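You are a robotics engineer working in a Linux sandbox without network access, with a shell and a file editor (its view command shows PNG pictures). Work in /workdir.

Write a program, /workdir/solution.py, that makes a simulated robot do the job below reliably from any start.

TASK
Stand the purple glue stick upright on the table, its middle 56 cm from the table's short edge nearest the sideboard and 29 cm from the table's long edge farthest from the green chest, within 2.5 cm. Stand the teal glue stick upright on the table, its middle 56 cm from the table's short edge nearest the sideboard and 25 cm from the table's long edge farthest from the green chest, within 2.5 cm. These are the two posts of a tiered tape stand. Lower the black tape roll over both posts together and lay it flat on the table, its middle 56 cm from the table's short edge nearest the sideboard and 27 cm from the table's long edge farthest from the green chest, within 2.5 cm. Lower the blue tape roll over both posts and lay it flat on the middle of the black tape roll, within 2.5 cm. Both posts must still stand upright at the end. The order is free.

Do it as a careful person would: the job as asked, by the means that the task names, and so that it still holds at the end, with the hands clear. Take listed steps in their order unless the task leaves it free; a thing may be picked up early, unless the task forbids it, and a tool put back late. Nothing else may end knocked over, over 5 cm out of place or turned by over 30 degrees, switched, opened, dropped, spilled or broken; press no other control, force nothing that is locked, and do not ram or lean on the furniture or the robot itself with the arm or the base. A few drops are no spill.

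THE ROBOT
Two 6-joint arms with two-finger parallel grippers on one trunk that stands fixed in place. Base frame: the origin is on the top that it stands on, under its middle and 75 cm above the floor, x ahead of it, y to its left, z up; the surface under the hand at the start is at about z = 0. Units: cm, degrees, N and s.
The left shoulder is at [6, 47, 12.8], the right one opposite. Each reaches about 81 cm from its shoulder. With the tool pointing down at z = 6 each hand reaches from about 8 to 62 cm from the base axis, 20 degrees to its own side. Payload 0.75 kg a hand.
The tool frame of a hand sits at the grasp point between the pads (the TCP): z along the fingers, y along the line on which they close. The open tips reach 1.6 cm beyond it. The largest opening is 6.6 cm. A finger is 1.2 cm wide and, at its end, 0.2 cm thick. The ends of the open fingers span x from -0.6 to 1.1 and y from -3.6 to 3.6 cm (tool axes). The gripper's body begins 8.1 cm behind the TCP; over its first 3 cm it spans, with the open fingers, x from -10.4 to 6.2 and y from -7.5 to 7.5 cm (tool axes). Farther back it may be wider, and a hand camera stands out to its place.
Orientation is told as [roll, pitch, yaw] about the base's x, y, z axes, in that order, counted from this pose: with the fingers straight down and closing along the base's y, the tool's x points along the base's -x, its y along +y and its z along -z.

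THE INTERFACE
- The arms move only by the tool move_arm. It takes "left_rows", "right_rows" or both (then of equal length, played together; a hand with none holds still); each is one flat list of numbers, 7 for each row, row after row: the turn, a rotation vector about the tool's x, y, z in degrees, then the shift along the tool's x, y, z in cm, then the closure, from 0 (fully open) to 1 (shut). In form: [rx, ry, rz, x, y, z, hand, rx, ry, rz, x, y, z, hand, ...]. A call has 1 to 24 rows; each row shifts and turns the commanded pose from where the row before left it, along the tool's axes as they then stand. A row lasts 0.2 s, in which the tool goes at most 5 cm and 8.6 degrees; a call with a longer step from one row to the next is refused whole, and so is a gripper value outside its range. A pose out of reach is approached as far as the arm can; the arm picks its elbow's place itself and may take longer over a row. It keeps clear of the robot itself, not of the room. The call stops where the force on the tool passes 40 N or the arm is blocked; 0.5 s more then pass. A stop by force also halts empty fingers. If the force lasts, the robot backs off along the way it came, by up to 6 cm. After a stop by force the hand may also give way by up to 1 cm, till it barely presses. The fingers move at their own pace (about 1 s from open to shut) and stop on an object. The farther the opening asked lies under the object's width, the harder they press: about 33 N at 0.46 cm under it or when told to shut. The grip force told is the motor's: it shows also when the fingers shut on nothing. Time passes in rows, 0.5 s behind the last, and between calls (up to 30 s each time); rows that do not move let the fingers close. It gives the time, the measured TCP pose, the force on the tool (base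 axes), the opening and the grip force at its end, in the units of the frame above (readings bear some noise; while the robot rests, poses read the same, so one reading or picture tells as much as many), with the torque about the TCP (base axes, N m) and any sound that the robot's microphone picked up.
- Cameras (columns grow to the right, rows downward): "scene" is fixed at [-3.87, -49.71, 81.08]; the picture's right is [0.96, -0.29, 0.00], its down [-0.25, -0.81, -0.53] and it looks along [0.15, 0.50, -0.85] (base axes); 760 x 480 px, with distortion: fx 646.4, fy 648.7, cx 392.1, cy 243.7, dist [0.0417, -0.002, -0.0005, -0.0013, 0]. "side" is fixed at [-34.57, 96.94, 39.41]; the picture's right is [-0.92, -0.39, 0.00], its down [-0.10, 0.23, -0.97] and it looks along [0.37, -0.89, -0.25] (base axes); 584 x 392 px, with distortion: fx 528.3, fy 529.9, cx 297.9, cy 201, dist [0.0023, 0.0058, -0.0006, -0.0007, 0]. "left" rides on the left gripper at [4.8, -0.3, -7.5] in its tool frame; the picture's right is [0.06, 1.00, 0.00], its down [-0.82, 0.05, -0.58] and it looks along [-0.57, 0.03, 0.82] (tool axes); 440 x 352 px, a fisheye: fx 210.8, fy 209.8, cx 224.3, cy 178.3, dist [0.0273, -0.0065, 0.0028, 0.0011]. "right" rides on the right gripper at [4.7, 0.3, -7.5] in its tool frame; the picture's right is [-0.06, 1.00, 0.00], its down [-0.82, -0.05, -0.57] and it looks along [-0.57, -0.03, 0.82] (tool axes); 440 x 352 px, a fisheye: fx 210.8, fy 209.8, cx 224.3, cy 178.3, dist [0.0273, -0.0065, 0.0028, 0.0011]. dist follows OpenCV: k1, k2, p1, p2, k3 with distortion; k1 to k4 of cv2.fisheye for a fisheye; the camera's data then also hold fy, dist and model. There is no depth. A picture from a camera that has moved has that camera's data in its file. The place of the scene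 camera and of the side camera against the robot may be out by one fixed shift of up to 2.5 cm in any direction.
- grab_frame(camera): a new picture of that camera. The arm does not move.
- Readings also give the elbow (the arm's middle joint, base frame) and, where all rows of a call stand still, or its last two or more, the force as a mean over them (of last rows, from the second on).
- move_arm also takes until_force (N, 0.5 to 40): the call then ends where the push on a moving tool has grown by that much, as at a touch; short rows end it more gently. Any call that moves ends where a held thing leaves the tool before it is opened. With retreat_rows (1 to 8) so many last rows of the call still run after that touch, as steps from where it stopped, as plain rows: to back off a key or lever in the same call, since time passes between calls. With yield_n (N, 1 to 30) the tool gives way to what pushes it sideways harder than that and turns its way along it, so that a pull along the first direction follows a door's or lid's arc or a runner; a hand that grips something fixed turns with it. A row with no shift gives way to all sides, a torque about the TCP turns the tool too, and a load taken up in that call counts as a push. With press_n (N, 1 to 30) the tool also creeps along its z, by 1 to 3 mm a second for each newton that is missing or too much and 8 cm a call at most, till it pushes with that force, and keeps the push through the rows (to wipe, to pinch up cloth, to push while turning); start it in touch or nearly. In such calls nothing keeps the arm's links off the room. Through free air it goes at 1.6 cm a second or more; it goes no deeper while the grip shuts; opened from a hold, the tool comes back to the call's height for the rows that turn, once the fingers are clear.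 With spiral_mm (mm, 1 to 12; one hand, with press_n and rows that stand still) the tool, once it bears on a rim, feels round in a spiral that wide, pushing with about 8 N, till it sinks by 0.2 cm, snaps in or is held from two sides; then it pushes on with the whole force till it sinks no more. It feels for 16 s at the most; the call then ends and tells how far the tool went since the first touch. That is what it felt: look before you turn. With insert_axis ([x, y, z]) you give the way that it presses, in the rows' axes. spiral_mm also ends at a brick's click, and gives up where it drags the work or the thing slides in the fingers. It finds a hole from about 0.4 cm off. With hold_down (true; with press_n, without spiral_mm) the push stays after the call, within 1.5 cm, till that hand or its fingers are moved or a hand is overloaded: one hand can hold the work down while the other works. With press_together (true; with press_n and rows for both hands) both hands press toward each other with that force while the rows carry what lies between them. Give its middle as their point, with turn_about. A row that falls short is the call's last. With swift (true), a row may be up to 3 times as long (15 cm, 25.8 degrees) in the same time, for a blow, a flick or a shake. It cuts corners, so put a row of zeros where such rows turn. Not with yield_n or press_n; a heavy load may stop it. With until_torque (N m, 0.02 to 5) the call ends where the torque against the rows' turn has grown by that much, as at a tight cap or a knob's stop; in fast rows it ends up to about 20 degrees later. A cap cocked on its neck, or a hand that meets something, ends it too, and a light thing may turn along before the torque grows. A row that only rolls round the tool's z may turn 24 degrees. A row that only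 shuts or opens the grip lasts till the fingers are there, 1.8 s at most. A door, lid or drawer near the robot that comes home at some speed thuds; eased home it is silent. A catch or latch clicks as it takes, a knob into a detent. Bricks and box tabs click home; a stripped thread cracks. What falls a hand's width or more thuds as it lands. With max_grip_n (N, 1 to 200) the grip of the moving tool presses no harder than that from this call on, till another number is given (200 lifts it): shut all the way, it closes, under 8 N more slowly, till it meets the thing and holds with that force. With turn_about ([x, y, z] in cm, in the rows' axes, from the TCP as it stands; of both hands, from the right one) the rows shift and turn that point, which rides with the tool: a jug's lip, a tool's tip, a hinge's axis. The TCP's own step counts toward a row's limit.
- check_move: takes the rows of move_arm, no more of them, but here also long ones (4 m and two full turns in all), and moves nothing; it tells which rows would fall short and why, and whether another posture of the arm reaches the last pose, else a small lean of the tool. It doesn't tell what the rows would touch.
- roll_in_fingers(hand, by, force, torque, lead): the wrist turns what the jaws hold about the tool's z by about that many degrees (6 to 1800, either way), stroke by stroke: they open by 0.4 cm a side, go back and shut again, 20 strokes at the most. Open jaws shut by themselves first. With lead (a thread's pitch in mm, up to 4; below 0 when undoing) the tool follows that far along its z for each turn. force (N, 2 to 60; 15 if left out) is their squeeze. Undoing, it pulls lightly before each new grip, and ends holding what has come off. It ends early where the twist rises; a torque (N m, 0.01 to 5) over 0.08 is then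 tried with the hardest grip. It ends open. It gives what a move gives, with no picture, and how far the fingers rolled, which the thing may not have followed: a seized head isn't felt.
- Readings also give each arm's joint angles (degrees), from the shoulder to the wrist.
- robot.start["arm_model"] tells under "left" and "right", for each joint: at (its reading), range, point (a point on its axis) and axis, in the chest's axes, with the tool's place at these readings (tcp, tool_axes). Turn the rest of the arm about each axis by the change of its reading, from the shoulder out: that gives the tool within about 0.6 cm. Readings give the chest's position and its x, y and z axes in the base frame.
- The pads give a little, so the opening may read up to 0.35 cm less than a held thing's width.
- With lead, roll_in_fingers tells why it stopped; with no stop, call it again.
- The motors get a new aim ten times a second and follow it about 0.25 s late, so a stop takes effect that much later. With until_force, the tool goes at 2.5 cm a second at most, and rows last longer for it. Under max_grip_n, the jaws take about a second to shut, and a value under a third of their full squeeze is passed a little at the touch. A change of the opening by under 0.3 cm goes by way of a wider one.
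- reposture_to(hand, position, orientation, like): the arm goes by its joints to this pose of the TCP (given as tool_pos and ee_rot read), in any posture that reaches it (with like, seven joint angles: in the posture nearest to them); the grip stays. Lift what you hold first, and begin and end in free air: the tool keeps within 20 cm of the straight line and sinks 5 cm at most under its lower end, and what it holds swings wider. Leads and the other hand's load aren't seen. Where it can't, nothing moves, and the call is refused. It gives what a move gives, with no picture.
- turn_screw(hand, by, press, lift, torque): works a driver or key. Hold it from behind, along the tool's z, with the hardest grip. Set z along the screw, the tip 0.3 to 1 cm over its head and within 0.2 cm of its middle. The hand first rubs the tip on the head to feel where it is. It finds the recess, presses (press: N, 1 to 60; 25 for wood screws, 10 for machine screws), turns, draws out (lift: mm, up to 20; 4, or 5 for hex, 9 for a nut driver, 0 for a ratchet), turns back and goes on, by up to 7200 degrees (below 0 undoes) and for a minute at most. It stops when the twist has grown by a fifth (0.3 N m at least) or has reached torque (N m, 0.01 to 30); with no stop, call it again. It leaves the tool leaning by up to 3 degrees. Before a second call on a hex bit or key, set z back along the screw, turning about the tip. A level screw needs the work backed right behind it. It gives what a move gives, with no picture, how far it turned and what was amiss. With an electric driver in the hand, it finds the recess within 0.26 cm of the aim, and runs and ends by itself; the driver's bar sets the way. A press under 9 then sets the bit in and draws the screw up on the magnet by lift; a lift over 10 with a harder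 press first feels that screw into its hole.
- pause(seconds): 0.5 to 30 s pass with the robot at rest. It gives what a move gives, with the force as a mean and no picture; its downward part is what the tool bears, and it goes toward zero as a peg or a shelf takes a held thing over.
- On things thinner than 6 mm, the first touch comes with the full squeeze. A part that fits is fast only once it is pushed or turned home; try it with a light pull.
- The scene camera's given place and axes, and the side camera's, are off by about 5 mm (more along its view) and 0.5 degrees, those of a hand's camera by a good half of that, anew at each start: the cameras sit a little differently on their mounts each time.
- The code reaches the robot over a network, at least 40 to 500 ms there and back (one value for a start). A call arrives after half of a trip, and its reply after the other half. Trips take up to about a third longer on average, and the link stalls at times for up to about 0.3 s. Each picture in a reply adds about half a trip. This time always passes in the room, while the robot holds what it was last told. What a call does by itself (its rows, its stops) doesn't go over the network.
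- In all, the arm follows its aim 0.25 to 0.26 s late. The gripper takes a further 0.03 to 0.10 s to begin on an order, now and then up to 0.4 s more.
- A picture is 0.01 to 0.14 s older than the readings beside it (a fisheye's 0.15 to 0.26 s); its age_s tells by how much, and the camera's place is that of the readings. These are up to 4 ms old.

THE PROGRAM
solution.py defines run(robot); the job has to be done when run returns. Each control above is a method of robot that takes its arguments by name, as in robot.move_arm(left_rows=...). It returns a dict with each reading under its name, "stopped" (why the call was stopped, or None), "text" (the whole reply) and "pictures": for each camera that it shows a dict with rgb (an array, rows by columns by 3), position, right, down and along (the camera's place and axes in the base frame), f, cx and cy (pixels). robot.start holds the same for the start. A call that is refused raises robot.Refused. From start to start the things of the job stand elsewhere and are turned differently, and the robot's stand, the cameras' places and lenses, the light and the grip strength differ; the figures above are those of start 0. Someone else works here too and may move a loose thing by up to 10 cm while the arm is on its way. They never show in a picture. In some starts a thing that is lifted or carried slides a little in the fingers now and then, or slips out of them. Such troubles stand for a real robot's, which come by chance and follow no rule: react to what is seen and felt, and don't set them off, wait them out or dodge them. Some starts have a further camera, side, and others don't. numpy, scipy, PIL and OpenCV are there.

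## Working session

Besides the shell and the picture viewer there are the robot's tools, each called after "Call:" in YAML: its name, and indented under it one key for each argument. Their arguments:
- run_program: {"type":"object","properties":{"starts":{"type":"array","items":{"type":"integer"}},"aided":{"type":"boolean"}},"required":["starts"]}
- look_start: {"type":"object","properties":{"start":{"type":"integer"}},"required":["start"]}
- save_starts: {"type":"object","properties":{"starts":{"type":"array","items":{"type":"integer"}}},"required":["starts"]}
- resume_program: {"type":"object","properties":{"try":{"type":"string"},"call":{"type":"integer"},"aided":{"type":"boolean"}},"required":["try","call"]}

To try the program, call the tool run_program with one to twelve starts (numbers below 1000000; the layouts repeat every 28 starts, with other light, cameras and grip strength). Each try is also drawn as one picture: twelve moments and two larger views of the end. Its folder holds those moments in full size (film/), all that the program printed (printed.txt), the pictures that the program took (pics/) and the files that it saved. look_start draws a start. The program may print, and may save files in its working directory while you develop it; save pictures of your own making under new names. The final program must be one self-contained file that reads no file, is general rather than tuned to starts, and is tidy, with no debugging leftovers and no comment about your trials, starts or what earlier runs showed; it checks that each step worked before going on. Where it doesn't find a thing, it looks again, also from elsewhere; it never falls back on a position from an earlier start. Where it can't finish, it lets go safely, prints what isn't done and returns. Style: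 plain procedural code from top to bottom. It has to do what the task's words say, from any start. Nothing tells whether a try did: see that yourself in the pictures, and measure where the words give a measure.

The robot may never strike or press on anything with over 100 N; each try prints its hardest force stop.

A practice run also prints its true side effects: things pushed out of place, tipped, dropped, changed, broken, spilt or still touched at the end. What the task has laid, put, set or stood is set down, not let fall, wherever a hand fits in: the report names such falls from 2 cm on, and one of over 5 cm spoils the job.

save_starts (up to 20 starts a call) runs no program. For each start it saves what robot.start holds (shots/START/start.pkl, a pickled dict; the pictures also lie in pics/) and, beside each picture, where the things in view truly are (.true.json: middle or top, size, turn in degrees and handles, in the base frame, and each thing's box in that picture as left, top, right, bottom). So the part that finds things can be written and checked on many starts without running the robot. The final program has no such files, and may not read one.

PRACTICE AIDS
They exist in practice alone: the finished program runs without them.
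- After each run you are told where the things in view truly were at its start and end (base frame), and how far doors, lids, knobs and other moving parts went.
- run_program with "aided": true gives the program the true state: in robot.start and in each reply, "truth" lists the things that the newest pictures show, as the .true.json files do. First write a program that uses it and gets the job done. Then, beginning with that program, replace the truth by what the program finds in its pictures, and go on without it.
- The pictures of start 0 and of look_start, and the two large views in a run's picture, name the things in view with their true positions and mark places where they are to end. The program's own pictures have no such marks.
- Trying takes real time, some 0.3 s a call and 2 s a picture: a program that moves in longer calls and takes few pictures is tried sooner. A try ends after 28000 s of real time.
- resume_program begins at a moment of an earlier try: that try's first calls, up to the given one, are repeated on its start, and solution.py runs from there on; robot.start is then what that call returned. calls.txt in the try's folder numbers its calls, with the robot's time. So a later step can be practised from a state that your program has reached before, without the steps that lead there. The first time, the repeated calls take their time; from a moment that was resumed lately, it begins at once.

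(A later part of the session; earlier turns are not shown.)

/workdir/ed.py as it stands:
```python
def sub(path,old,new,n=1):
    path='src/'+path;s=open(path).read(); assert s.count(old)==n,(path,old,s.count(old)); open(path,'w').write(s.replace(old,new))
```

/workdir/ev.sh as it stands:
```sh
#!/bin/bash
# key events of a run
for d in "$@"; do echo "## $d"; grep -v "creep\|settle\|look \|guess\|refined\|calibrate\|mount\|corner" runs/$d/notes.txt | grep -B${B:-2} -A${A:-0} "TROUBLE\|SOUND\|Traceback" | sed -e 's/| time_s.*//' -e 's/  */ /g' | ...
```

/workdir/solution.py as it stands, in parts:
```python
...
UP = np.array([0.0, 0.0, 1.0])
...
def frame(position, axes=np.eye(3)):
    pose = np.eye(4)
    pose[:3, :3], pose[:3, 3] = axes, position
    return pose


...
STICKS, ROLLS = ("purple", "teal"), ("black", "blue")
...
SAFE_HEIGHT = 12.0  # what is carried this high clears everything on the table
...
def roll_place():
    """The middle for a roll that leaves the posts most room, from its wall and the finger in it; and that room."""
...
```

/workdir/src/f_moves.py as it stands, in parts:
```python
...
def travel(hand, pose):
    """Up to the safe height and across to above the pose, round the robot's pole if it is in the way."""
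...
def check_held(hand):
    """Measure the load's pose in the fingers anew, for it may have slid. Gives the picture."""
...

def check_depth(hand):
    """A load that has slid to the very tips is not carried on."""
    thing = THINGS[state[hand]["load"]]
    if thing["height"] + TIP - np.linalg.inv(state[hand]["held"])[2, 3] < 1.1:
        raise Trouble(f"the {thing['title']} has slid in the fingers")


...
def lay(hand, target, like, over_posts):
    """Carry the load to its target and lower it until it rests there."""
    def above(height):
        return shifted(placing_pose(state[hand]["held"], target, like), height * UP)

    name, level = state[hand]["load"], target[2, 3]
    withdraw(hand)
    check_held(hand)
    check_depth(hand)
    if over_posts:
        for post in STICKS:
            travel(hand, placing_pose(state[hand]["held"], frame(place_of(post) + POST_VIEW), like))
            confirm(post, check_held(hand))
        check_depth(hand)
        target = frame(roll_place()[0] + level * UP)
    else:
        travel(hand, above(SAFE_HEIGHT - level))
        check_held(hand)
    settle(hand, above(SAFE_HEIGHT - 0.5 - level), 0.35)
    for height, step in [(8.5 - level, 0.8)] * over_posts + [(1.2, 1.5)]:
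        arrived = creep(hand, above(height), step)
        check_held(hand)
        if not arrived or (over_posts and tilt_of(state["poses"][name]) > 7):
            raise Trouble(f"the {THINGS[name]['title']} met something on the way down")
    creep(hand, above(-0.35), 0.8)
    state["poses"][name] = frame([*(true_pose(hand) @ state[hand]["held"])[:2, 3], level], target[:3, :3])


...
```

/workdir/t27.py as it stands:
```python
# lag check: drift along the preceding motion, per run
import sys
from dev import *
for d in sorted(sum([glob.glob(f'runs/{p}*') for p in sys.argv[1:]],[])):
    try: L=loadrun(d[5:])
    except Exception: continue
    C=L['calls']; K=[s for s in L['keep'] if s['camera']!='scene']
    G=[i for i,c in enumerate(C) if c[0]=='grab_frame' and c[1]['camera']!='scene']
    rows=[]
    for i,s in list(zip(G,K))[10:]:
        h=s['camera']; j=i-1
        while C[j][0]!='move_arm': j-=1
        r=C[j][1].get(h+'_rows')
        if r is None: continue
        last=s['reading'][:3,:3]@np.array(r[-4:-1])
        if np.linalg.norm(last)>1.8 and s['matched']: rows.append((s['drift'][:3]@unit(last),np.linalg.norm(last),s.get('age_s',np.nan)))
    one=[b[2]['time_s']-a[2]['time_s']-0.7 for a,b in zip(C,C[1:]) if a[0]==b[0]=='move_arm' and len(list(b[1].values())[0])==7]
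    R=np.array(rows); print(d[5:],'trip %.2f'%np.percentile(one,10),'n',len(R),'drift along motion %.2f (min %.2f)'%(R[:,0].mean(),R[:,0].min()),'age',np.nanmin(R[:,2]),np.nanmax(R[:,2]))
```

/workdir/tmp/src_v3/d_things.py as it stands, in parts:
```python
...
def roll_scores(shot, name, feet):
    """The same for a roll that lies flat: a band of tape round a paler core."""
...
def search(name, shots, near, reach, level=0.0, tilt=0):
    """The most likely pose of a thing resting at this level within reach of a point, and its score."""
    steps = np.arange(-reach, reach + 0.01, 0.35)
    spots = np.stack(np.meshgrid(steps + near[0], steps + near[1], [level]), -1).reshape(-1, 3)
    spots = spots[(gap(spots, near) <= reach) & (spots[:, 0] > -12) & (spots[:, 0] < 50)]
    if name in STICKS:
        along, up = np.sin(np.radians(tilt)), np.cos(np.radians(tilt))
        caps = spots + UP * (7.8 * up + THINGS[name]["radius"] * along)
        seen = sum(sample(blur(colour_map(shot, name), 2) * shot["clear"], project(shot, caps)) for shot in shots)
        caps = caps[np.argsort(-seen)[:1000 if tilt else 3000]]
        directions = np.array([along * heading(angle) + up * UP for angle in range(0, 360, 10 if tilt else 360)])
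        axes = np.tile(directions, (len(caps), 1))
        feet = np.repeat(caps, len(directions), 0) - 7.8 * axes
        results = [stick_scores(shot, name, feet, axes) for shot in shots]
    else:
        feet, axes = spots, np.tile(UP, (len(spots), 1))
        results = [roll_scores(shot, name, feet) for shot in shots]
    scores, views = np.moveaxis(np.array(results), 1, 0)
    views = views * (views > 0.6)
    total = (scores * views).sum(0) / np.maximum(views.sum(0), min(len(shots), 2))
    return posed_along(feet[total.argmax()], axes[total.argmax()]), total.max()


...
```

Call:
run_program:
  starts: [133,17,140,141,143,146]
  aided: true

```text
start 133: the program ran to its end; ended at 348 s after 301 calls; force stops 0; side effects: none; picture: runs/016_start133/film.png
truly, at the start (base frame, cm): glue stick middle [28.0, -6.8, 4.9], turned -155.0 degrees; work table top [32.6, 14.2, 0.0], turned 90.0 degrees; glue stick middle [22.1, 1.6, 4.9], turned 116.0 degrees; duct tape middle [5.0, -22.6, 2.4], turned -20.0 degrees; masking tape middle [4.3, 14.8, 1.3], turned -22.0 degrees; wooden stick middle [48.8, 2.1, 7.0], turned 158.0 degrees; fruit bread pack middle [46.9, 2.7, 3.0], turned -135.0 degrees; tub lid middle [32.0, 21.8, 7.4], turned 83.0 degrees; cake pack middle [46.1, 14.7, 3.1], turned 150.0 degrees; index card middle [41.0, -38.0, 0.1], turned 178.0 degrees; ice cream tub middle [32.0, 21.8, 3.8], turned 83.0 degrees; rubber stamp middle [37.0, -13.0, 3.9], turned 100.0 degrees; wooden bowl middle [54.0, 9.8, 3.1], turned 90.0 degrees; wafer pack middle [54.8, 8.0, 2.0], turned 155.0 degrees; ink pad middle [35.0, -24.0, 0.8], turned 90.0 degrees; drink sachet middle [55.9, 18.6, 4.8], turned 89.0 degrees
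truly, at the end (base frame, cm): glue stick middle [18.8, -6.6, 4.9], turned -154.0 degrees; work table top [32.6, 14.2, 0.0], turned 90.0 degrees; glue stick middle [15.9, -6.6, 4.9], turned 116.0 degrees; duct tape middle [17.4, -5.4, 2.4], turned -15.0 degrees; masking tape middle [17.4, -5.6, 6.1], turned 15.0 degrees; pressed-flat bag blank middle [50.4, 41.1, 1.2], its own corners [[60.0, 39.8, 1.7], [47.6, 50.3, 1.0], [40.9, 42.5, 0.5], [53.3, 31.9, 1.1]], 100% lying open; pressed-flat bag blank middle [52.6, 40.8, 1.5], its own corners [[61.8, 37.9, 1.9], [51.3, 50.4, 1.5], [43.5, 43.8, 0.9], [53.9, 31.3, 1.4]], 100% lying open; top blank of the fanned pile middle [54.8, 42.6, 1.9], its own corners [[62.2, 37.6, 2.1], [53.7, 49.8, 1.9], [54.2, 51.8, 2.0], [63.4, 38.4, 2.2]], 52% lying open; pressed-flat bag blank middle [55.2, 42.3, 1.8], its own corners [[64.2, 38.9, 2.0], [54.4, 51.9, 1.8], [46.2, 45.7, 1.3], [56.0, 32.7, 1.6]], 100% lying open; pressed-flat bag blank middle [55.4, 40.9, 1.6], its own corners [[64.6, 38.1, 1.8], [54.0, 50.4, 1.6], [46.2, 43.7, 1.0], [56.8, 31.4, 1.3]], 100% lying open; pressed-flat bag blank middle [56.0, 41.5, 1.4], its own corners [[65.4, 39.7, 1.6], [53.6, 50.9, 1.4], [46.5, 43.4, 0.8], [58.4, 32.2, 1.2]], 100% lying open; index card middle [41.0, -38.0, 0.1], turned 178.0 degrees; pressed-flat bag blank middle [57.2, 40.9, 1.3], its own corners [[66.7, 39.1, 1.4], [54.7, 50.2, 1.4], [47.8, 42.6, 0.8], [59.7, 31.5, 1.0]], 100% lying open; plain paper slip middle [32.8, 41.6, 0.1], its own corners [[39.0, 34.8, 0.1], [41.1, 45.6, 0.1], [26.6, 48.4, 0.1], [24.5, 37.6, 0.1]], 100% lying open; clear plastic bag middle [31.7, 41.4, 0.8], its own corners [[38.5, 31.3, 0.0], [40.5, 50.2, 0.0], [19.9, 50.8, 0.2], [18.2, 34.5, 0.2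]], 100% lying open; plain paper slip middle [31.7, 41.8, 0.1], its own corners [[38.2, 35.3, 0.1], [39.8, 46.2, 0.1], [25.1, 48.3, 0.1], [23.6, 37.4, 0.1]], 100% lying open
truly, parts that move: kitchen scale tare button slides from 0 (shut) to 2 (open) mm: -0 at the start, -0 to -0 on the way, -0 at the end
The tape stand is built.

start 17: the program ran to its end; ended at 557 s after 446 calls; force stops 0; side effects: none; picture: runs/016_start17/film.png
truly, at the start (base frame, cm): glue stick middle [31.0, -14.1, 4.9], turned -17.0 degrees; work table top [32.6, 14.2, 0.0], turned 90.0 degrees; glue stick middle [28.8, -5.1, 4.9], turned 40.0 degrees; duct tape middle [12.7, -22.7, 2.4], turned -153.0 degrees; masking tape middle [2.9, 22.3, 1.3], turned 81.0 degrees; wooden stick middle [48.8, 2.1, 7.0], turned 158.0 degrees; fruit bread pack middle [46.9, 2.7, 3.0], turned -135.0 degrees; tub lid middle [32.0, 21.8, 7.4], turned 83.0 degrees; cake pack middle [46.1, 14.7, 3.1], turned 150.0 degrees; rubber stamp middle [37.0, -13.0, 3.9], turned 100.0 degrees; ice cream tub middle [32.0, 21.8, 3.8], turned 83.0 degrees; wooden bowl middle [54.0, 9.8, 3.1], turned 90.0 degrees; wafer pack middle [54.8, 8.0, 2.0], turned 155.0 degrees; drink sachet middle [55.9, 18.6, 4.8], turned 89.0 degrees; drink sachet middle [56.0, 18.8, 3.9], turned 86.0 degrees; drink sachet middle [56.1, 18.6, 3.1], turned 92.0 degrees
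truly, at the end (base frame, cm): glue stick middle [18.6, -6.4, 4.9], turned -20.0 degrees; work table top [32.6, 14.2, 0.0], turned 90.0 degrees; glue stick middle [15.5, -6.4, 4.9], turned 40.0 degrees; duct tape middle [17.1, -5.2, 2.4], turned -134.0 degrees; masking tape middle [16.9, -5.3, 6.1], turned 57.0 degrees; pressed-flat bag blank middle [50.5, 41.1, 1.2], its own corners [[60.0, 39.7, 1.7], [47.6, 50.3, 1.0], [40.9, 42.4, 0.5], [53.3, 31.9, 1.1]], 100% lying open; pressed-flat bag blank middle [52.6, 40.8, 1.5], its own corners [[61.8, 37.9, 1.9], [51.3, 50.4, 1.5], [43.5, 43.8, 0.9], [53.9, 31.3, 1.4]], 100% lying open; top blank of the fanned pile middle [54.8, 42.6, 1.9], its own corners [[62.3, 37.5, 2.1], [53.8, 49.8, 1.9], [54.2, 51.8, 2.0], [63.4, 38.3, 2.2]], 52% lying open; pressed-flat bag blank middle [55.2, 42.3, 1.8], its own corners [[64.3, 38.9, 2.0], [54.5, 51.9, 1.8], [46.2, 45.7, 1.3], [56.0, 32.7, 1.6]], 100% lying open; index card middle [41.0, -38.0, 0.1], turned 178.0 degrees; pressed-flat bag blank middle [55.4, 40.9, 1.6], its own corners [[64.6, 38.1, 1.8], [54.0, 50.4, 1.6], [46.2, 43.7, 1.0], [56.8, 31.3, 1.3]], 100% lying open; clear plastic bag middle [31.7, 41.4, 0.8], its own corners [[38.5, 31.2, 0.0], [40.5, 50.2, 0.0], [20.0, 50.7, 0.2], [18.3, 34.5, 0.2]], 100% lying open; plain paper slip middle [32.8, 41.6, 0.1], its own corners [[39.0, 34.8, 0.1], [41.1, 45.6, 0.1], [26.6, 48.4, 0.1], [24.5, 37.6, 0.1]], 100% lying open; pressed-flat bag blank middle [56.0, 41.5, 1.4], its own corners [[65.5, 39.7, 1.6], [53.6, 50.8, 1.4], [46.6, 43.3, 0.8], [58.4, 32.2, 1.2]], 100% lying open; plain paper slip middle [31.7, 41.8, 0.1], its own corners [[38.3, 35.3, 0.1], [39.8, 46.2, 0.1], [25.1, 48.3, 0.1], [23.6, 37.4, 0.1]], 100%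 lying open; packing box middle [26.0, -49.0, 2.5], turned 92.0 degrees
truly, parts that move: kitchen scale tare button slides from 0 (shut) to 2 (open) mm: -0 at the start, -0 to -0 on the way, -0 at the end
Looking again: the black tape roll has slid in the fingers
Looking again: stopped in row 2 (left hand): the held thing left the tool
The tape stand is built.

start 140: the program ran to its end; ended at 423 s after 341 calls; force stops 0; side effects: none; picture: runs/016_start140/film.png
truly, at the start (base frame, cm): glue stick middle [27.4, -10.5, 4.9], turned -53.0 degrees; work table top [32.6, 14.2, 0.0], turned 90.0 degrees; glue stick middle [17.5, 2.4, 4.9], turned 29.0 degrees; duct tape middle [12.7, -27.5, 2.4], turned -147.0 degrees; masking tape middle [2.7, 17.8, 1.3], turned -69.0 degrees; wooden stick middle [48.8, 2.1, 7.0], turned 158.0 degrees; fruit bread pack middle [46.9, 2.7, 3.0], turned -135.0 degrees; rubber stamp middle [37.0, -13.0, 3.9], turned 100.0 degrees; tub lid middle [32.0, 21.8, 7.4], turned 83.0 degrees; cake pack middle [46.1, 14.7, 3.1], turned 150.0 degrees; ice cream tub middle [32.0, 21.8, 3.8], turned 83.0 degrees; wooden bowl middle [54.0, 9.8, 3.1], turned 90.0 degrees; wafer pack middle [54.8, 8.0, 2.0], turned 155.0 degrees; ink pad middle [35.0, -24.0, 0.8], turned 90.0 degrees; index card middle [41.0, -38.0, 0.1], turned 178.0 degrees; drink sachet middle [55.9, 18.6, 4.8], turned 89.0 degrees
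truly, at the end (base frame, cm): glue stick middle [18.6, -6.6, 4.9], turned -53.0 degrees; work table top [32.6, 14.2, 0.0], turned 90.0 degrees; glue stick middle [15.5, -6.4, 4.9], turned 29.0 degrees; duct tape middle [17.1, -5.1, 2.4], turned -143.0 degrees; masking tape middle [17.0, -5.3, 6.1], turned -53.0 degrees; pressed-flat bag blank middle [50.5, 41.1, 1.2], its own corners [[60.0, 39.7, 1.7], [47.6, 50.3, 1.0], [40.9, 42.4, 0.5], [53.3, 31.9, 1.1]], 100% lying open; pressed-flat bag blank middle [52.6, 40.8, 1.5], its own corners [[61.8, 37.9, 1.9], [51.3, 50.4, 1.5], [43.5, 43.8, 0.9], [53.9, 31.3, 1.4]], 100% lying open; top blank of the fanned pile middle [54.8, 42.6, 1.9], its own corners [[62.3, 37.5, 2.1], [53.8, 49.8, 1.9], [54.2, 51.8, 2.0], [63.4, 38.3, 2.2]], 52% lying open; pressed-flat bag blank middle [55.2, 42.3, 1.8], its own corners [[64.3, 38.9, 2.0], [54.5, 51.9, 1.8], [46.2, 45.7, 1.3], [56.0, 32.7, 1.6]], 100% lying open; index card middle [41.0, -38.0, 0.1], turned 178.0 degrees; pressed-flat bag blank middle [55.4, 40.9, 1.6], its own corners [[64.6, 38.1, 1.8], [54.0, 50.4, 1.6], [46.2, 43.7, 1.0], [56.8, 31.3, 1.3]], 100% lying open; plain paper slip middle [32.8, 41.6, 0.1], its own corners [[39.0, 34.8, 0.1], [41.1, 45.6, 0.1], [26.6, 48.4, 0.1], [24.5, 37.6, 0.1]], 100% lying open; clear plastic bag middle [31.7, 41.4, 0.8], its own corners [[38.5, 31.2, 0.0], [40.5, 50.2, 0.0], [20.0, 50.7, 0.2], [18.3, 34.5, 0.2]], 100% lying open; pressed-flat bag blank middle [57.2, 40.8, 1.3], its own corners [[66.7, 39.1, 1.4], [54.8, 50.1, 1.4], [47.8, 42.6, 0.8], [59.7, 31.5, 1.0]], 100% lying open; plain paper slip middle [31.7, 41.8, 0.1], its own corners [[38.3, 35.3, 0.1], [39.8, 46.2, 0.1], [25.1, 48.3, 0.1], [23.6, 37.4, 0.1]], 100%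 lying open; plain paper slip middle [30.6, 42.0, 0.0], its own corners [[37.5, 35.9, 0.0], [38.4, 46.8, 0.1], [23.7, 48.1, 0.0], [22.7, 37.2, 0.0]], 100% lying open
truly, parts that move: kitchen scale tare button slides from 0 (shut) to 2 (open) mm: -0 at the start, -0 to -0 on the way, -0 at the end
Looking again: the black tape roll isn't where it was
The tape stand is built.

start 141: the program ran to its end; ended at 455 s after 293 calls; force stops 0; side effects: none; picture: runs/016_start141/film.png
truly, at the start (base frame, cm): glue stick middle [30.0, -13.9, 4.9], turned 42.0 degrees; work table top [32.6, 14.2, 0.0], turned 90.0 degrees; glue stick middle [21.0, 3.9, 4.9], turned -122.0 degrees; duct tape middle [13.0, -17.2, 2.4], turned -59.0 degrees; masking tape middle [11.4, 10.8, 1.3], turned -84.0 degrees; wooden stick middle [48.8, 2.1, 7.0], turned 158.0 degrees; fruit bread pack middle [46.9, 2.7, 3.0], turned -135.0 degrees; tub lid middle [32.0, 21.8, 7.4], turned 83.0 degrees; cake pack middle [46.1, 14.7, 3.1], turned 150.0 degrees; rubber stamp middle [37.0, -13.0, 3.9], turned 100.0 degrees; ink pad middle [35.0, -24.0, 0.8], turned 90.0 degrees; ice cream tub middle [32.0, 21.8, 3.8], turned 83.0 degrees; index card middle [41.0, -38.0, 0.1], turned 178.0 degrees; wooden bowl middle [54.0, 9.8, 3.1], turned 90.0 degrees; wafer pack middle [54.8, 8.0, 2.0], turned 155.0 degrees; drink sachet middle [55.9, 18.6, 4.8], turned 89.0 degrees
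truly, at the end (base frame, cm): glue stick middle [18.6, -6.5, 4.9], turned 57.0 degrees; work table top [32.6, 14.2, 0.0], turned 90.0 degrees; glue stick middle [15.6, -6.5, 4.9], turned -122.0 degrees; duct tape middle [17.1, -5.4, 2.4], turned -90.0 degrees; masking tape middle [17.1, -5.4, 6.1], turned -83.0 degrees; pressed-flat bag blank middle [50.5, 41.1, 1.2], its own corners [[60.0, 39.7, 1.7], [47.6, 50.3, 1.0], [40.9, 42.4, 0.5], [53.3, 31.9, 1.1]], 100% lying open; pressed-flat bag blank middle [52.6, 40.8, 1.5], its own corners [[61.8, 37.9, 1.9], [51.3, 50.4, 1.5], [43.5, 43.8, 0.9], [53.9, 31.3, 1.4]], 100% lying open; top blank of the fanned pile middle [54.8, 42.6, 1.9], its own corners [[62.3, 37.5, 2.1], [53.8, 49.8, 1.9], [54.2, 51.8, 2.0], [63.4, 38.3, 2.2]], 52% lying open; pressed-flat bag blank middle [55.2, 42.3, 1.8], its own corners [[64.3, 38.9, 2.0], [54.5, 51.9, 1.8], [46.2, 45.7, 1.3], [56.0, 32.7, 1.6]], 100% lying open; pressed-flat bag blank middle [55.4, 40.9, 1.6], its own corners [[64.6, 38.1, 1.8], [54.0, 50.4, 1.6], [46.2, 43.7, 1.0], [56.8, 31.3, 1.3]], 100% lying open; index card middle [41.0, -38.0, 0.1], turned 178.0 degrees; plain paper slip middle [32.8, 41.6, 0.1], its own corners [[39.0, 34.8, 0.1], [41.1, 45.6, 0.1], [26.6, 48.4, 0.1], [24.5, 37.6, 0.1]], 100% lying open; clear plastic bag middle [31.7, 41.4, 0.8], its own corners [[38.5, 31.2, 0.0], [40.5, 50.2, 0.0], [20.0, 50.7, 0.2], [18.3, 34.5, 0.2]], 100% lying open; pressed-flat bag blank middle [57.2, 40.8, 1.3], its own corners [[66.7, 39.1, 1.4], [54.8, 50.1, 1.4], [47.8, 42.6, 0.8], [59.7, 31.5, 1.0]], 100% lying open; plain paper slip middle [31.7, 41.8, 0.1], its own corners [[38.3, 35.3, 0.1], [39.8, 46.2, 0.1], [25.1, 48.3, 0.1], [23.6, 37.4, 0.1]], 100%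 lying open; plain paper slip middle [30.6, 42.0, 0.0], its own corners [[37.5, 35.9, 0.0], [38.4, 46.8, 0.1], [23.7, 48.1, 0.0], [22.7, 37.2, 0.0]], 100% lying open
truly, parts that move: kitchen scale tare button slides from 0 (shut) to 2 (open) mm: -0 at the start, -0 to -0 on the way, -0 at the end
The tape stand is built.

start 143: the program ran to its end; ended at 338 s after 292 calls; force stops 0; side effects: none; picture: runs/016_start143/film.png
truly, at the start (base frame, cm): glue stick middle [10.5, -18.0, 4.9], turned 146.0 degrees; glue stick middle [28.5, 0.2, 4.9], turned -171.0 degrees; duct tape middle [15.4, -29.9, 2.4], turned 42.0 degrees; masking tape middle [14.8, 10.7, 1.3], turned 96.0 degrees; clear plastic bag middle [31.7, 41.4, 0.8], its own corners [[38.5, 31.2, 0.0], [40.5, 50.2, 0.0], [20.0, 50.7, 0.2], [18.3, 34.5, 0.2]], 100% lying open; index card middle [41.0, -38.0, 0.1], turned 178.0 degrees; plain paper slip middle [32.8, 41.6, 0.1], its own corners [[39.0, 34.8, 0.1], [41.1, 45.6, 0.1], [26.6, 48.4, 0.1], [24.5, 37.6, 0.1]], 100% lying open; plain paper slip middle [31.7, 41.8, 0.1], its own corners [[38.3, 35.3, 0.1], [39.8, 46.2, 0.1], [25.1, 48.3, 0.1], [23.6, 37.4, 0.1]], 100% lying open; packing box middle [26.0, -49.0, 2.5], turned 92.0 degrees; pressed-flat bag blank middle [50.5, 41.1, 1.2], its own corners [[60.0, 39.7, 1.7], [47.6, 50.3, 1.0], [40.9, 42.4, 0.5], [53.3, 31.9, 1.1]], 100% lying open; plain paper slip middle [30.6, 42.0, 0.0], its own corners [[37.5, 35.9, 0.0], [38.4, 46.8, 0.1], [23.7, 48.1, 0.0], [22.7, 37.2, 0.0]], 100% lying open; pressed-flat bag blank middle [52.6, 40.8, 1.5], its own corners [[61.8, 37.9, 1.9], [51.3, 50.4, 1.5], [43.5, 43.8, 0.9], [53.9, 31.3, 1.4]], 100% lying open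; top blank of the fanned pile middle [54.8, 42.6, 1.9], its own corners [[62.3, 37.5, 2.1], [53.8, 49.8, 1.9], [54.2, 51.8, 2.0], [63.4, 38.3, 2.2]], 52% lying open; pressed-flat bag blank middle [55.2, 42.3, 1.8], its own corners [[64.3, 38.9, 2.0], [54.5, 51.9, 1.8], [46.2, 45.7, 1.3], [56.0, 32.7, 1.6]], 100% lying open; pressed-flat bag blank middle [55.4, 40.9, 1.6], its own corners [[64.6, 38.1, 1.8], [54.0, 50.4, 1.6], [46.2, 43.7, 1.0], [56.8, 31.3, 1.3]], 100% lying open; pressed-flat bag blank middle [56.0, 41.5, 1.4], its own corners [[65.5, 39.7, 1.6], [53.6, 50.8, 1.4], [46.6, 43.3, 0.8], [58.4, 32.2, 1.2]], 100% lying open
truly, at the end (base frame, cm): glue stick middle [18.5, -6.8, 4.9], turned 146.0 degrees; glue stick middle [15.7, -6.8, 4.9], turned -172.0 degrees; duct tape middle [17.3, -5.6, 2.4], turned 44.0 degrees; masking tape middle [17.3, -5.6, 6.1], turned 97.0 degrees; pressed-flat bag blank middle [50.5, 41.1, 1.2], its own corners [[60.0, 39.7, 1.7], [47.6, 50.3, 1.0], [40.9, 42.4, 0.5], [53.3, 31.9, 1.1]], 100% lying open; pressed-flat bag blank middle [52.6, 40.8, 1.5], its own corners [[61.8, 37.9, 1.9], [51.3, 50.4, 1.5], [43.5, 43.8, 0.9], [53.9, 31.3, 1.4]], 100% lying open; top blank of the fanned pile middle [54.8, 42.6, 1.9], its own corners [[62.3, 37.5, 2.1], [53.8, 49.8, 1.9], [54.2, 51.8, 2.0], [63.4, 38.3, 2.2]], 52% lying open; index card middle [41.0, -38.0, 0.1], turned 178.0 degrees; pressed-flat bag blank middle [55.2, 42.3, 1.8], its own corners [[64.3, 38.9, 2.0], [54.5, 51.9, 1.8], [46.2, 45.7, 1.3], [56.0, 32.7, 1.6]], 100% lying open; pressed-flat bag blank middle [55.4, 40.9, 1.6], its own corners [[64.6, 38.1, 1.8], [54.0, 50.4, 1.6], [46.2, 43.7, 1.0], [56.8, 31.3, 1.3]], 100% lying open; pressed-flat bag blank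 middle [56.0, 41.5, 1.4], its own corners [[65.5, 39.7, 1.6], [53.6, 50.8, 1.4], [46.6, 43.3, 0.8], [58.4, 32.2, 1.2]], 100% lying open; clear plastic bag middle [31.7, 41.4, 0.8], its own corners [[38.5, 31.2, 0.0], [40.5, 50.2, 0.0], [20.0, 50.7, 0.2], [18.3, 34.5, 0.2]], 100% lying open; plain paper slip middle [32.8, 41.6, 0.1], its own corners [[39.0, 34.8, 0.1], [41.1, 45.6, 0.1], [26.6, 48.4, 0.1], [24.5, 37.6, 0.1]], 100% lying open; plain paper slip middle [31.7, 41.8, 0.1], its own corners [[38.3, 35.3, 0.1], [39.8, 46.2, 0.1], [25.1, 48.3, 0.1], [23.6, 37.4, 0.1]], 100% lying open; pressed-flat bag blank middle [57.2, 40.8, 1.3], its own corners [[66.7, 39.1, 1.4], [54.8, 50.1, 1.4], [47.8, 42.6, 0.8], [59.7, 31.5, 1.0]], 100% lying open; plain paper slip middle [30.6, 42.0, 0.0], its own corners [[37.5, 35.9, 0.0], [38.4, 46.8, 0.1], [23.7, 48.1, 0.0], [22.7, 37.2, 0.0]], 100% lying open
truly, parts that move: kitchen scale tare button slides from 0 (shut) to 2 (open) mm: -0 at the start, -0 to -0 on the way, -0 at the end
The tape stand is built.

start 146: the program ran to its end; ended at 388 s after 299 calls; force stops 0; side effects: none; picture: runs/016_start146/film.png
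truly, at the start (base frame, cm): glue stick middle [20.5, -19.0, 4.9], turned 76.0 degrees; glue stick middle [26.4, -8.5, 4.9], turned -124.0 degrees; duct tape middle [4.1, -27.1, 2.4], turned -2.0 degrees; masking tape middle [5.1, 12.8, 1.3], turned -2.0 degrees; packing box middle [26.0, -49.0, 2.5], turned 92.0 degrees; clear plastic bag middle [31.7, 41.4, 0.8], its own corners [[38.5, 31.2, 0.0], [40.5, 50.2, 0.0], [20.0, 50.7, 0.2], [18.3, 34.5, 0.2]], 100% lying open; plain paper slip middle [32.8, 41.6, 0.1], its own corners [[39.0, 34.8, 0.1], [41.1, 45.6, 0.1], [26.6, 48.4, 0.1], [24.5, 37.6, 0.1]], 100% lying open; plain paper slip middle [31.7, 41.8, 0.1], its own corners [[38.3, 35.3, 0.1], [39.8, 46.2, 0.1], [25.1, 48.3, 0.1], [23.6, 37.4, 0.1]], 100% lying open; pressed-flat bag blank middle [50.5, 41.1, 1.2], its own corners [[60.0, 39.7, 1.7], [47.6, 50.3, 1.0], [40.9, 42.4, 0.5], [53.3, 31.9, 1.1]], 100% lying open; plain paper slip middle [30.6, 42.0, 0.0], its own corners [[37.5, 35.9, 0.0], [38.4, 46.8, 0.1], [23.7, 48.1, 0.0], [22.7, 37.2, 0.0]], 100% lying open; pressed-flat bag blank middle [52.6, 40.8, 1.5], its own corners [[61.8, 37.9, 1.9], [51.3, 50.4, 1.5], [43.5, 43.8, 0.9], [53.9, 31.3, 1.4]], 100% lying open; index card middle [41.0, -38.0, 0.1], turned 178.0 degrees; top blank of the fanned pile middle [54.8, 42.6, 1.9], its own corners [[62.3, 37.5, 2.1], [53.8, 49.8, 1.9], [54.2, 51.8, 2.0], [63.4, 38.3, 2.2]], 52% lying open; pressed-flat bag blank middle [55.2, 42.3, 1.8], its own corners [[64.3, 38.9, 2.0], [54.5, 51.9, 1.8], [46.2, 45.7, 1.3], [56.0, 32.7, 1.6]], 100% lying open; pressed-flat bag blank middle [55.4, 40.9, 1.6], its own corners [[64.6, 38.1, 1.8], [54.0, 50.4, 1.6], [46.2, 43.7, 1.0], [56.8, 31.3, 1.3]], 100%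 lying open; pressed-flat bag blank middle [56.0, 41.5, 1.4], its own corners [[65.5, 39.7, 1.6], [53.6, 50.8, 1.4], [46.6, 43.3, 0.8], [58.4, 32.2, 1.2]], 100% lying open
truly, at the end (base frame, cm): glue stick middle [18.5, -6.6, 4.9], turned 76.0 degrees; glue stick middle [15.4, -6.6, 4.9], turned -125.0 degrees; duct tape middle [17.1, -5.5, 2.4], turned -3.0 degrees; masking tape middle [16.9, -5.5, 6.1], turned -3.0 degrees; pressed-flat bag blank middle [50.5, 41.1, 1.2], its own corners [[60.0, 39.7, 1.7], [47.6, 50.3, 1.0], [40.9, 42.4, 0.5], [53.3, 31.9, 1.1]], 100% lying open; index card middle [41.0, -38.0, 0.1], turned 178.0 degrees; pressed-flat bag blank middle [52.6, 40.8, 1.5], its own corners [[61.8, 37.9, 1.9], [51.3, 50.4, 1.5], [43.5, 43.8, 0.9], [53.9, 31.3, 1.4]], 100% lying open; top blank of the fanned pile middle [54.8, 42.6, 1.9], its own corners [[62.3, 37.5, 2.1], [53.8, 49.8, 1.9], [54.2, 51.8, 2.0], [63.4, 38.3, 2.2]], 52% lying open; pressed-flat bag blank middle [55.2, 42.3, 1.8], its own corners [[64.3, 38.9, 2.0], [54.5, 51.9, 1.8], [46.2, 45.7, 1.3], [56.0, 32.7, 1.6]], 100% lying open; pressed-flat bag blank middle [55.4, 40.9, 1.6], its own corners [[64.6, 38.1, 1.8], [54.0, 50.4, 1.6], [46.2, 43.7, 1.0], [56.8, 31.3, 1.3]], 100% lying open; clear plastic bag middle [31.7, 41.4, 0.8], its own corners [[38.5, 31.2, 0.0], [40.5, 50.2, 0.0], [20.0, 50.7, 0.2], [18.3, 34.5, 0.2]], 100% lying open; plain paper slip middle [32.8, 41.6, 0.1], its own corners [[39.0, 34.8, 0.1], [41.1, 45.6, 0.1], [26.6, 48.4, 0.1], [24.5, 37.6, 0.1]], 100% lying open; plain paper slip middle [31.7, 41.8, 0.1], its own corners [[38.3, 35.3, 0.1], [39.8, 46.2, 0.1], [25.1, 48.3, 0.1], [23.6, 37.4, 0.1]], 100% lying open; plain paper slip middle [30.6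, 42.0, 0.0], its own corners [[37.5, 35.9, 0.0], [38.4, 46.8, 0.1], [23.7, 48.1, 0.0], [22.7, 37.2, 0.0]], 100% lying open; pressed-flat bag blank middle [57.2, 40.8, 1.3], its own corners [[66.7, 39.1, 1.4], [54.8, 50.1, 1.4], [47.8, 42.6, 0.8], [59.7, 31.5, 1.0]], 100% lying open; kitchen scale middle [61.0, -49.0, 0.9], turned 94.0 degrees
truly, parts that move: kitchen scale tare button slides from 0 (shut) to 2 (open) mm: -0 at the start, -0 to -0 on the way, -0 at the end
The tape stand is built.
```

```bash
cd /workdir; python3 t27.py 016; python3 t26.py 016; cat runs/015_start132/printed.txt; for s in 133 17 140 141 143 146; do grep -h "calibrate 4 " runs/016_start$s/notes.txt | cut -d' ' -f3-; done; B=14 A=2 ./ev.sh runs/016_start17 | cut -c1-190
```

```text
016_start133 trip -0.00 n 9 drift along motion 0.02 (min -0.03) age 0.23 0.262
016_start140 trip 0.00 n 18 drift along motion -0.02 (min -0.15) age 0.194 0.255
016_start141 trip 0.40 n 11 drift along motion -0.03 (min -0.19) age 0.175 0.241
016_start143 trip 0.00 n 12 drift along motion -0.01 (min -0.09) age 0.177 0.218
016_start146 trip 0.20 n 9 drift along motion -0.01 (min -0.26) age 0.226 0.248
016_start17 trip -0.00 n 21 drift along motion -0.03 (min -0.11) age 0.213 0.243
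016_start133 goal err [ 0.11 -0.1 ] frame [ 0.63 -0.24] rot -0.1 scale 1.003 ang 0.4 v1:3 0.48 v6:8 0.78
016_start140 goal err [ 0.08 -0.18] frame [0.31 0.02] rot 0.5 scale 1.005 ang -0.1 v1:4 0.18 v6:7 0.18
016_start141 goal err [ 0.04 -0.07] frame [0.16 0.16] rot 0.1 scale 1.001 ang 0.2 v1:3 0.03 v6:8 0.33
016_start143 goal err [ 0.08 -0.24] frame [-0.33 -0.03] rot -0.2 scale 1.0 ang 0.6 v1:2 0.18 v6:8 0.48
016_start146 goal err [-0.03 -0.14] frame [-0.43  0.26] rot 0.1 scale 1.0 ang 0.1 v1:2 -0.05 v6:7 0.03
016_start17 goal err [ 0.05 -0.03] frame [-0.31  0.17] rot 0.4 scale 1.001 ang -0.2 v1:3 0.03 v6:8 0.18
Looking again: the blue tape roll isn't where it was
calibrate 4 [169, 224, 218, 198, 159, 52, 129, 145, 198, 148] 10
calibrate 4 [195, 234, 212, 228, 138, 80, 151, 146, 210, 185] 10
calibrate 4 [149, 168, 161, 179, 141, 45, 124, 99, 161, 120] 10
calibrate 4 [173, 193, 169, 199, 135, 72, 86, 100, 125, 122] 10
calibrate 4 [138, 170, 150, 211, 164, 17, 112, 134, 154, 131] 10
calibrate 4 [166, 196, 180, 212, 159, 86, 143, 126, 206, 145] 10
## runs/016_start17grep: runs/runs/016_start17/notes.txt: No such file or directory
```

```bash
cd /workdir && cat ev.sh; grep -n "TROUBLE\|====\|held \|truth\|STOPPED" runs/016_start17/notes.txt | sed -n '22,75p' | cut -c1-175
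```

```text
#!/bin/bash
# key events of a run
for d in "$@"; do echo "## $d"; grep -v "creep\|settle\|look \|guess\|refined\|calibrate\|mount\|corner" runs/$d/notes.txt | grep -B${B:-2} -A${A:-0} "TROUBLE\|SOUND\|Traceback" | sed -e 's/| time_s.*//' -e 's/  */ /g' | cut -c1-190; done
141:[143 t=180.1] ==== step black [17.29 -5.42  0.  ]
158:[162 t=196.8] held black [ 0.27 -4.69  3.41] [-0.01  0.   -1.  ] world [ 12.94 -22.8    0.01] [0.01 0.   1.  ] q 0.89 opening 1.95
164:[169 t=204.2]     truth ('d', 12.7, -22.8, 12.4, 0)
166:[169 t=204.2] held black [ 0.34 -4.75  5.57] [-0.01  0.01 -1.  ] world [ 12.8  -22.92   9.96] [0.02 0.   1.  ] q 0.82 opening 1.95
182:[185 t=220.5] TROUBLE the black tape roll has slid in the fingers
183:[187 t=221.5]     truth ('d', 12.7, -22.6, 2.4, 0)
213:[224 t=279.2] ==== step black [17.36 -5.42  0.  ]
229:[243 t=306.2]     truth ('d', 12.8, -22.5, 2.4, 0)
231:[243 t=306.2] held black [ 0.24 -4.66  3.46] [-0.01 -0.   -1.  ] world [ 12.98 -22.67   0.03] [ 0.01 -0.    1.  ] q 0.84 opening 1.72
237:[250 t=313.4]     truth ('d', 12.9, -22.5, 14.5, 0)
239:[250 t=313.4] held black [ 0.3  -4.65  3.46] [-0.02  0.   -1.  ] world [ 13.09 -22.59  12.14] [0.01 0.   1.  ] q 0.93 opening 1.72
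241:[253 t=316.8]     truth ('d', 18.1, -5.0, 14.0, 1)
243:[253 t=316.8] held black [ 0.21 -4.59  3.76] [-0.02 -0.01 -1.  ] world [18.36 -5.12 11.62] [-0.   -0.01  1.  ] q 0.89 opening 1.72
246:[256 t=319.3]     truth ('d', 14.7, -4.8, 14.1, 1)
248:[256 t=319.3] held black [ 0.22 -4.59  3.73] [-0.02 -0.01 -1.  ] world [14.96 -4.9  11.8 ] [0.01 0.01 1.  ] q 0.89 opening 1.72
255:[263 t=324.8]     truth ('d', 17.0, -5.1, 10.8, 1)
257:[263 t=324.8] held black [ 0.21 -4.57  3.7 ] [-0.02 -0.01 -1.  ] world [17.31 -5.21  8.51] [-0.   -0.01  1.  ] q 0.89 opening 1.72
263:[270 t=331.3]     truth ('d', 17.1, -5.3, 3.1, 0)
265:[270 t=331.3] held black [ 0.21 -4.61  4.18] [-0.02 -0.01 -1.  ] world [17.41 -5.46  0.74] [ 0. -0.  1.] q 0.89 opening 1.72
272:[279 t=340.8]     truth ('d', 17.1, -5.2, 2.4, 0)
275:[279 t=340.8] ==== step blue [17.32 -5.41  4.8 ]
293:[303 t=368.6]     truth ('m', 2.6, 22.3, 1.3, 0)
295:[303 t=368.6] held blue [ 0.44 -4.57  2.06] [ 0.    0.01 -1.  ] world [ 3.36 22.22  0.02] [-0.    0.01  1.  ] q 0.94 opening 1.56
298:[306 t=371.2] STOPPED stopped in row 2 (left hand): the held thing left the tool; the commanded pose is now the measured one | time_s: 372.0; left_tool_pos: [4.56, 27.61, 
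302:[309 t=375.6] TROUBLE stopped in row 2 (left hand): the held thing left the tool
303:[311 t=376.6]     truth ('m', 2.6, 22.9, 1.3, 0)
334:[352 t=438.3] ==== step blue [17.36 -5.43  4.8 ]
350:[374 t=467.2]     truth ('m', 2.4, 23.0, 1.3, 0)
352:[374 t=467.2] held blue [ 0.29 -4.65  2.09] [ 0.  0. -1.] world [ 3.02 22.92 -0.01] [-0.  0.  1.] q 0.98 opening 1.74
358:[381 t=474.7]     truth ('m', 2.5, 23.1, 13.5, 0)
360:[381 t=474.7] held blue [ 0.3  -4.66  2.09] [-0.    0.01 -1.  ] world [ 3.08 22.96 12.23] [0.   0.01 1.  ] q 0.93 opening 1.74
362:[384 t=479.0]     truth ('m', 17.9, -4.5, 12.3, 1)
364:[384 t=479.0] held blue [ 0.31 -4.63  2.06] [-0.  0. -1.] world [18.17 -4.69 11.09] [-0.01 -0.02  1.  ] q 0.92 opening 1.75
367:[388 t=482.3]     truth ('m', 14.7, -4.8, 12.5, 1)
369:[388 t=482.3] held blue [ 0.31 -4.58  2.06] [ 0.  0. -1.] world [15.   -4.97 11.32] [ 0.   -0.01  1.  ] q 0.92 opening 1.75
377:[396 t=488.4]     truth ('m', 17.0, -5.4, 9.4, 0)
379:[396 t=488.4] held blue [ 0.31 -4.64  2.07] [ 0.  0. -1.] world [17.26 -5.55  8.14] [ 0. -0.  1.] q 0.91 opening 1.75
382:[400 t=491.7]     truth ('m', 16.9, -5.3, 7.2, 0)
384:[400 t=491.7] held blue [ 0.29 -4.6   2.08] [-0.  0. -1.] world [17.17 -5.5   5.97] [ 0. -0.  1.] q 0.9 opening 1.75
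390:[408 t=499.1]     truth ('m', 16.9, -5.3, 6.1, 0)
```

View /workdir/runs/016_start17/film.png

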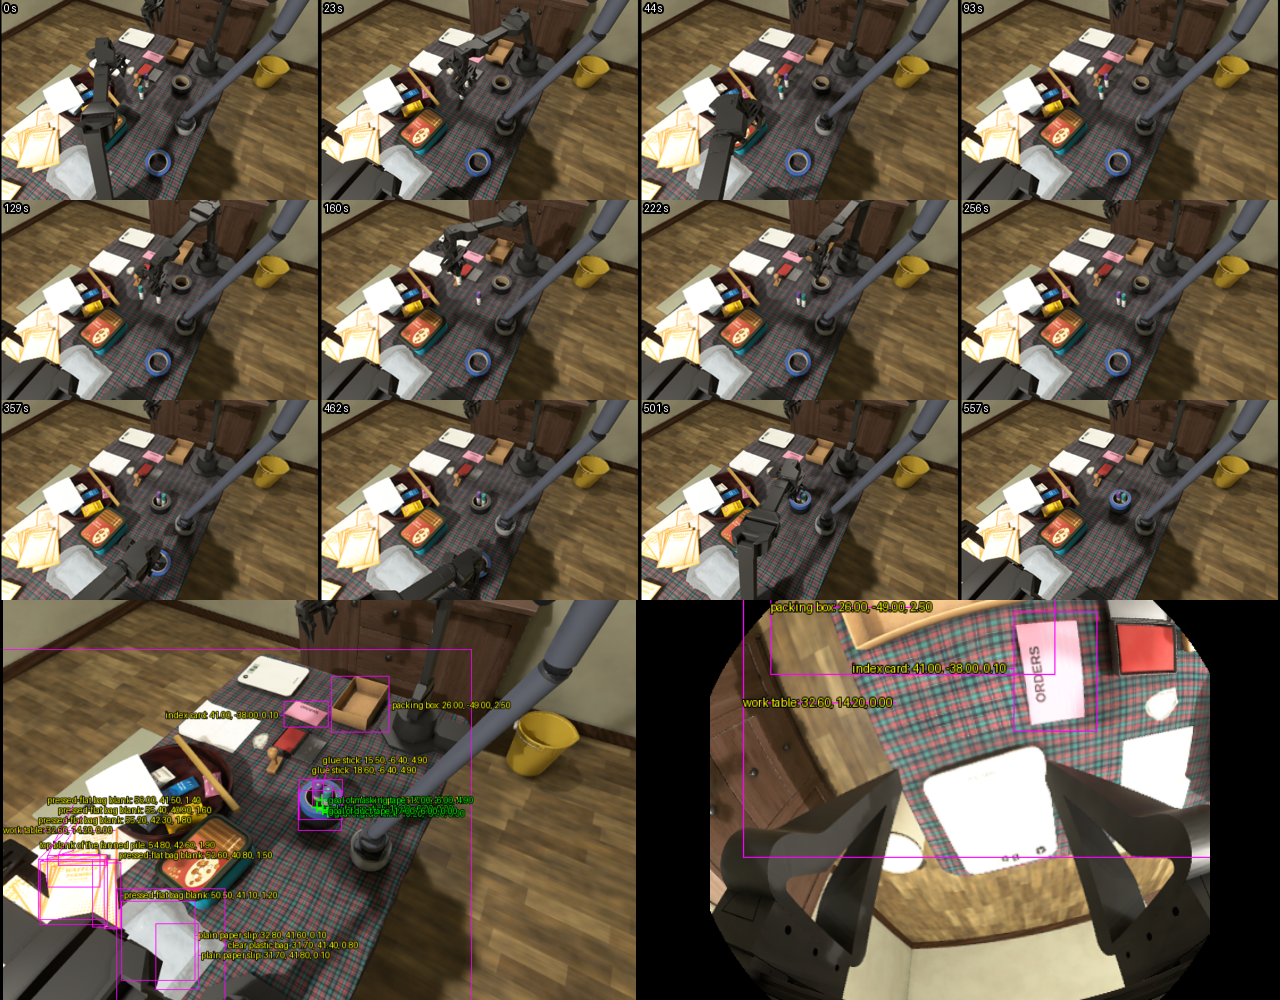

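```bash
cd /workdir && python3 - <<'EOF'
from ed import sub
sub('f_moves.py','''    check_depth(hand)
    if over_posts:
        for post in STICKS:
''','''    check_depth(hand)
    travel(hand, above(SAFE_HEIGHT + 1.5 * over_posts - level))
    check_held(hand)
    if over_posts:
        for post in STICKS:
''')
sub('f_moves.py','''        target = frame(roll_place()[0] + level * UP)
    else:
        travel(hand, above(SAFE_HEIGHT - level))
        check_held(hand)
''','''        target = frame(roll_place()[0] + level * UP)
''')
EOF
free -g; python3 build.py final && python3 -m py_compile solution.py && grep -n "note\|keep\b\|kept\|fits\|truth" solution.py; python3 -m pyflakes solution.py 2>&1 | head; awk 'length>120' solution.py | wc -l; awk 'length>130' solution.py; wc solution.py
```

```text
               total        used        free      shared  buff/cache   available
Mem:               3           0           2           0           0           3
Swap:              0           0           0
515:            matched = without_misfits(matched)
527:def without_misfits(matched):
529:    kept = []
536:            kept += [pair for pair, distance in zip(own, apart[votes.argmax()]) if distance < 1.8]
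537:    return kept
871:# ---------------------------------------------------------------- where the hand fits
python3.13: No module named pyflakes
18
            move(hand, next((via for via in turned if solve_joints(hand, nudged(via, -state[hand]["drift"])) is not None), turned[0]))
 1367  8000 64163 solution.py
```

```bash
cd /workdir && cat > tmp/mem.py <<'EOF'
import sys,tracemalloc,time
sys.argv=['x','016_start141','60']
sys.path.insert(0,'.')
import solution
tracemalloc.start()
for n in ('calibrate','balance_colours','find_corner','search','refine','find_clutter','without_arms'):
    def wrap(f,n=n):
        def g(*a,**k):
            tracemalloc.reset_peak(); b=tracemalloc.get_traced_memory()[0]; t=time.process_time(); r=f(*a,**k); c,p=tracemalloc.get_traced_memory(); print(n,b>>20,p>>20,c>>20,round(time.process_time()-t,1)); return r
        return g
    setattr(solution,n,wrap(getattr(solution,n)))
exec(open('replay.py').read())
EOF
python3 tmp/mem.py
```

```text
base 207
without_arms 34 117 39 0.5
calibrate 39 96 43 24.3
balance_colours 43 54 43 0.2
find_corner 43 96 43 3.5
search 43 248 94 4.7
refine 94 96 94 5.0
search 94 244 94 3.6
refine 94 96 94 4.0
search 94 102 94 0.2
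refine 94 96 94 6.2
search 94 102 94 0.2
refine 94 96 94 6.1
find_clutter 94 169 94 2.4
call 51 move_arm cpu 61.2 peak MB 397 now 245
end at 60
end at 60
peak 397
```

```bash
cd /workdir && python3 - <<'EOF'
from ed import sub
sub('d_things.py','''        results = [roll_scores(shot, name, feet) for shot in shots]
''','''        results = [np.hstack([roll_scores(shot, name, part) for part in np.array_split(feet, 10)]) for shot in shots]
''')
EOF
python3 build.py final; python3 replay.py 016_start141 60; awk 'length>120 {print FILENAME": "$0}' src/*.py | grep -v "note(" 
```

```text
base 49
call 51 move_arm cpu 37.0 peak MB 305 now 193
end at 60
end at 60
peak 305
src/a_base.py:     count = int(max(1, np.ceil(np.linalg.norm(end - start) / pace), np.ceil(np.abs(goal - joints).max() / (2 * pace + 1))))
src/a_base.py:     arm["forward lead"] = np.where(direction, lead + band * (direction < 0), np.clip(arm["forward lead"], lead, lead + band))
src/d_things.py:                            "blue": tint(219, 12, 0.08, 0.2), "black": ramp(saturation, 0.3, 0.15) * ramp(value, 0.8, 0.6),
src/d_things.py:     covered = np.linalg.norm(on_body - on_cap[:, 1:2], axis=-1) < np.linalg.norm(on_cap[:, :1] - on_cap[:, 2:3], axis=-1)
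src/d_things.py:     pale = np.where(covered, 0.6, sample(white, on_body)).mean(1) - 0.5 * sample(white, pixels((1.5, 4), (-1.9, 1.9))).mean(1)
src/d_things.py:     points = apply(pose, np.concatenate([ring(0.4, 9.7, 10), ring(0.9, 9.7, 10), ring(0.8, 8.5, 10), ring(0.8, 7.5, 10)]))
src/d_things.py:         for option in [{"tilt": t} for t in (0, 90, 30, 60)] if name in STICKS else [{"level": z} for z in (0, 4.8, 2.5)]:
src/e_plan.py: ROBOT_PARTS = np.array([(0, 0, 5, 11), (0, 0, 2, 100), (6, 47, 11, 3), (6, -47, 11, 3), (6, 47, 7, 20), (6, -47, 7, 20)])
src/e_plan.py: BODY = np.array([[x, y, z] for x in np.linspace(-10.4, 6.2, 11) for y in np.linspace(-7.5, 7.5, 10) for z in (-8.1, -11.1)]
src/e_plan.py:     """For taking a thing from one pose to another: the hand, the thing's pose in it and the hand's pose at the end; or None.
src/e_plan.py:     """A plan that stands the thing on a free spot, or None. A lying stick may first have to be laid where that can be done."""
src/f_moves.py:     return np.concatenate([points, apply(state[hand]["held"], thing_points(state[hand]["load"]))]) if holds(hand) else points
src/f_moves.py:               zip(np.linspace(start[:3, 3], end[:3, 3], 13), np.linspace(read_joints(hand), goal_joints(hand, end), 13))]
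src/f_moves.py:             move(hand, next((via for via in turned if solve_joints(hand, nudged(via, -state[hand]["drift"])) is not None), turned[0]))
src/z_main.py: VIEWS = {"right": [(22, -28, 22, 0), (22, -10, 22, 0), (21, 0, 18, 0), (20, -14, 19, -70), (10, -20, 20, 90), (42, -50, 22, 0)],
src/z_main.py:             travel(hand, tool_pose([x + 3 * (variant % 3), y + 2 * (variant % 3) * SIDE[hand], z], yaw - 12 * (variant % 2)))
src/z_main.py:             covers = room < (1.5 if other in ROLLS else 2.5) and not rests_at(name, 0) and (other in ROLLS or rests_at(other, 0))
src/z_main.py:     neighbour = min((other for other in THINGS if other != first), key=lambda other: gap(place_of(other), place_of(first)))
```

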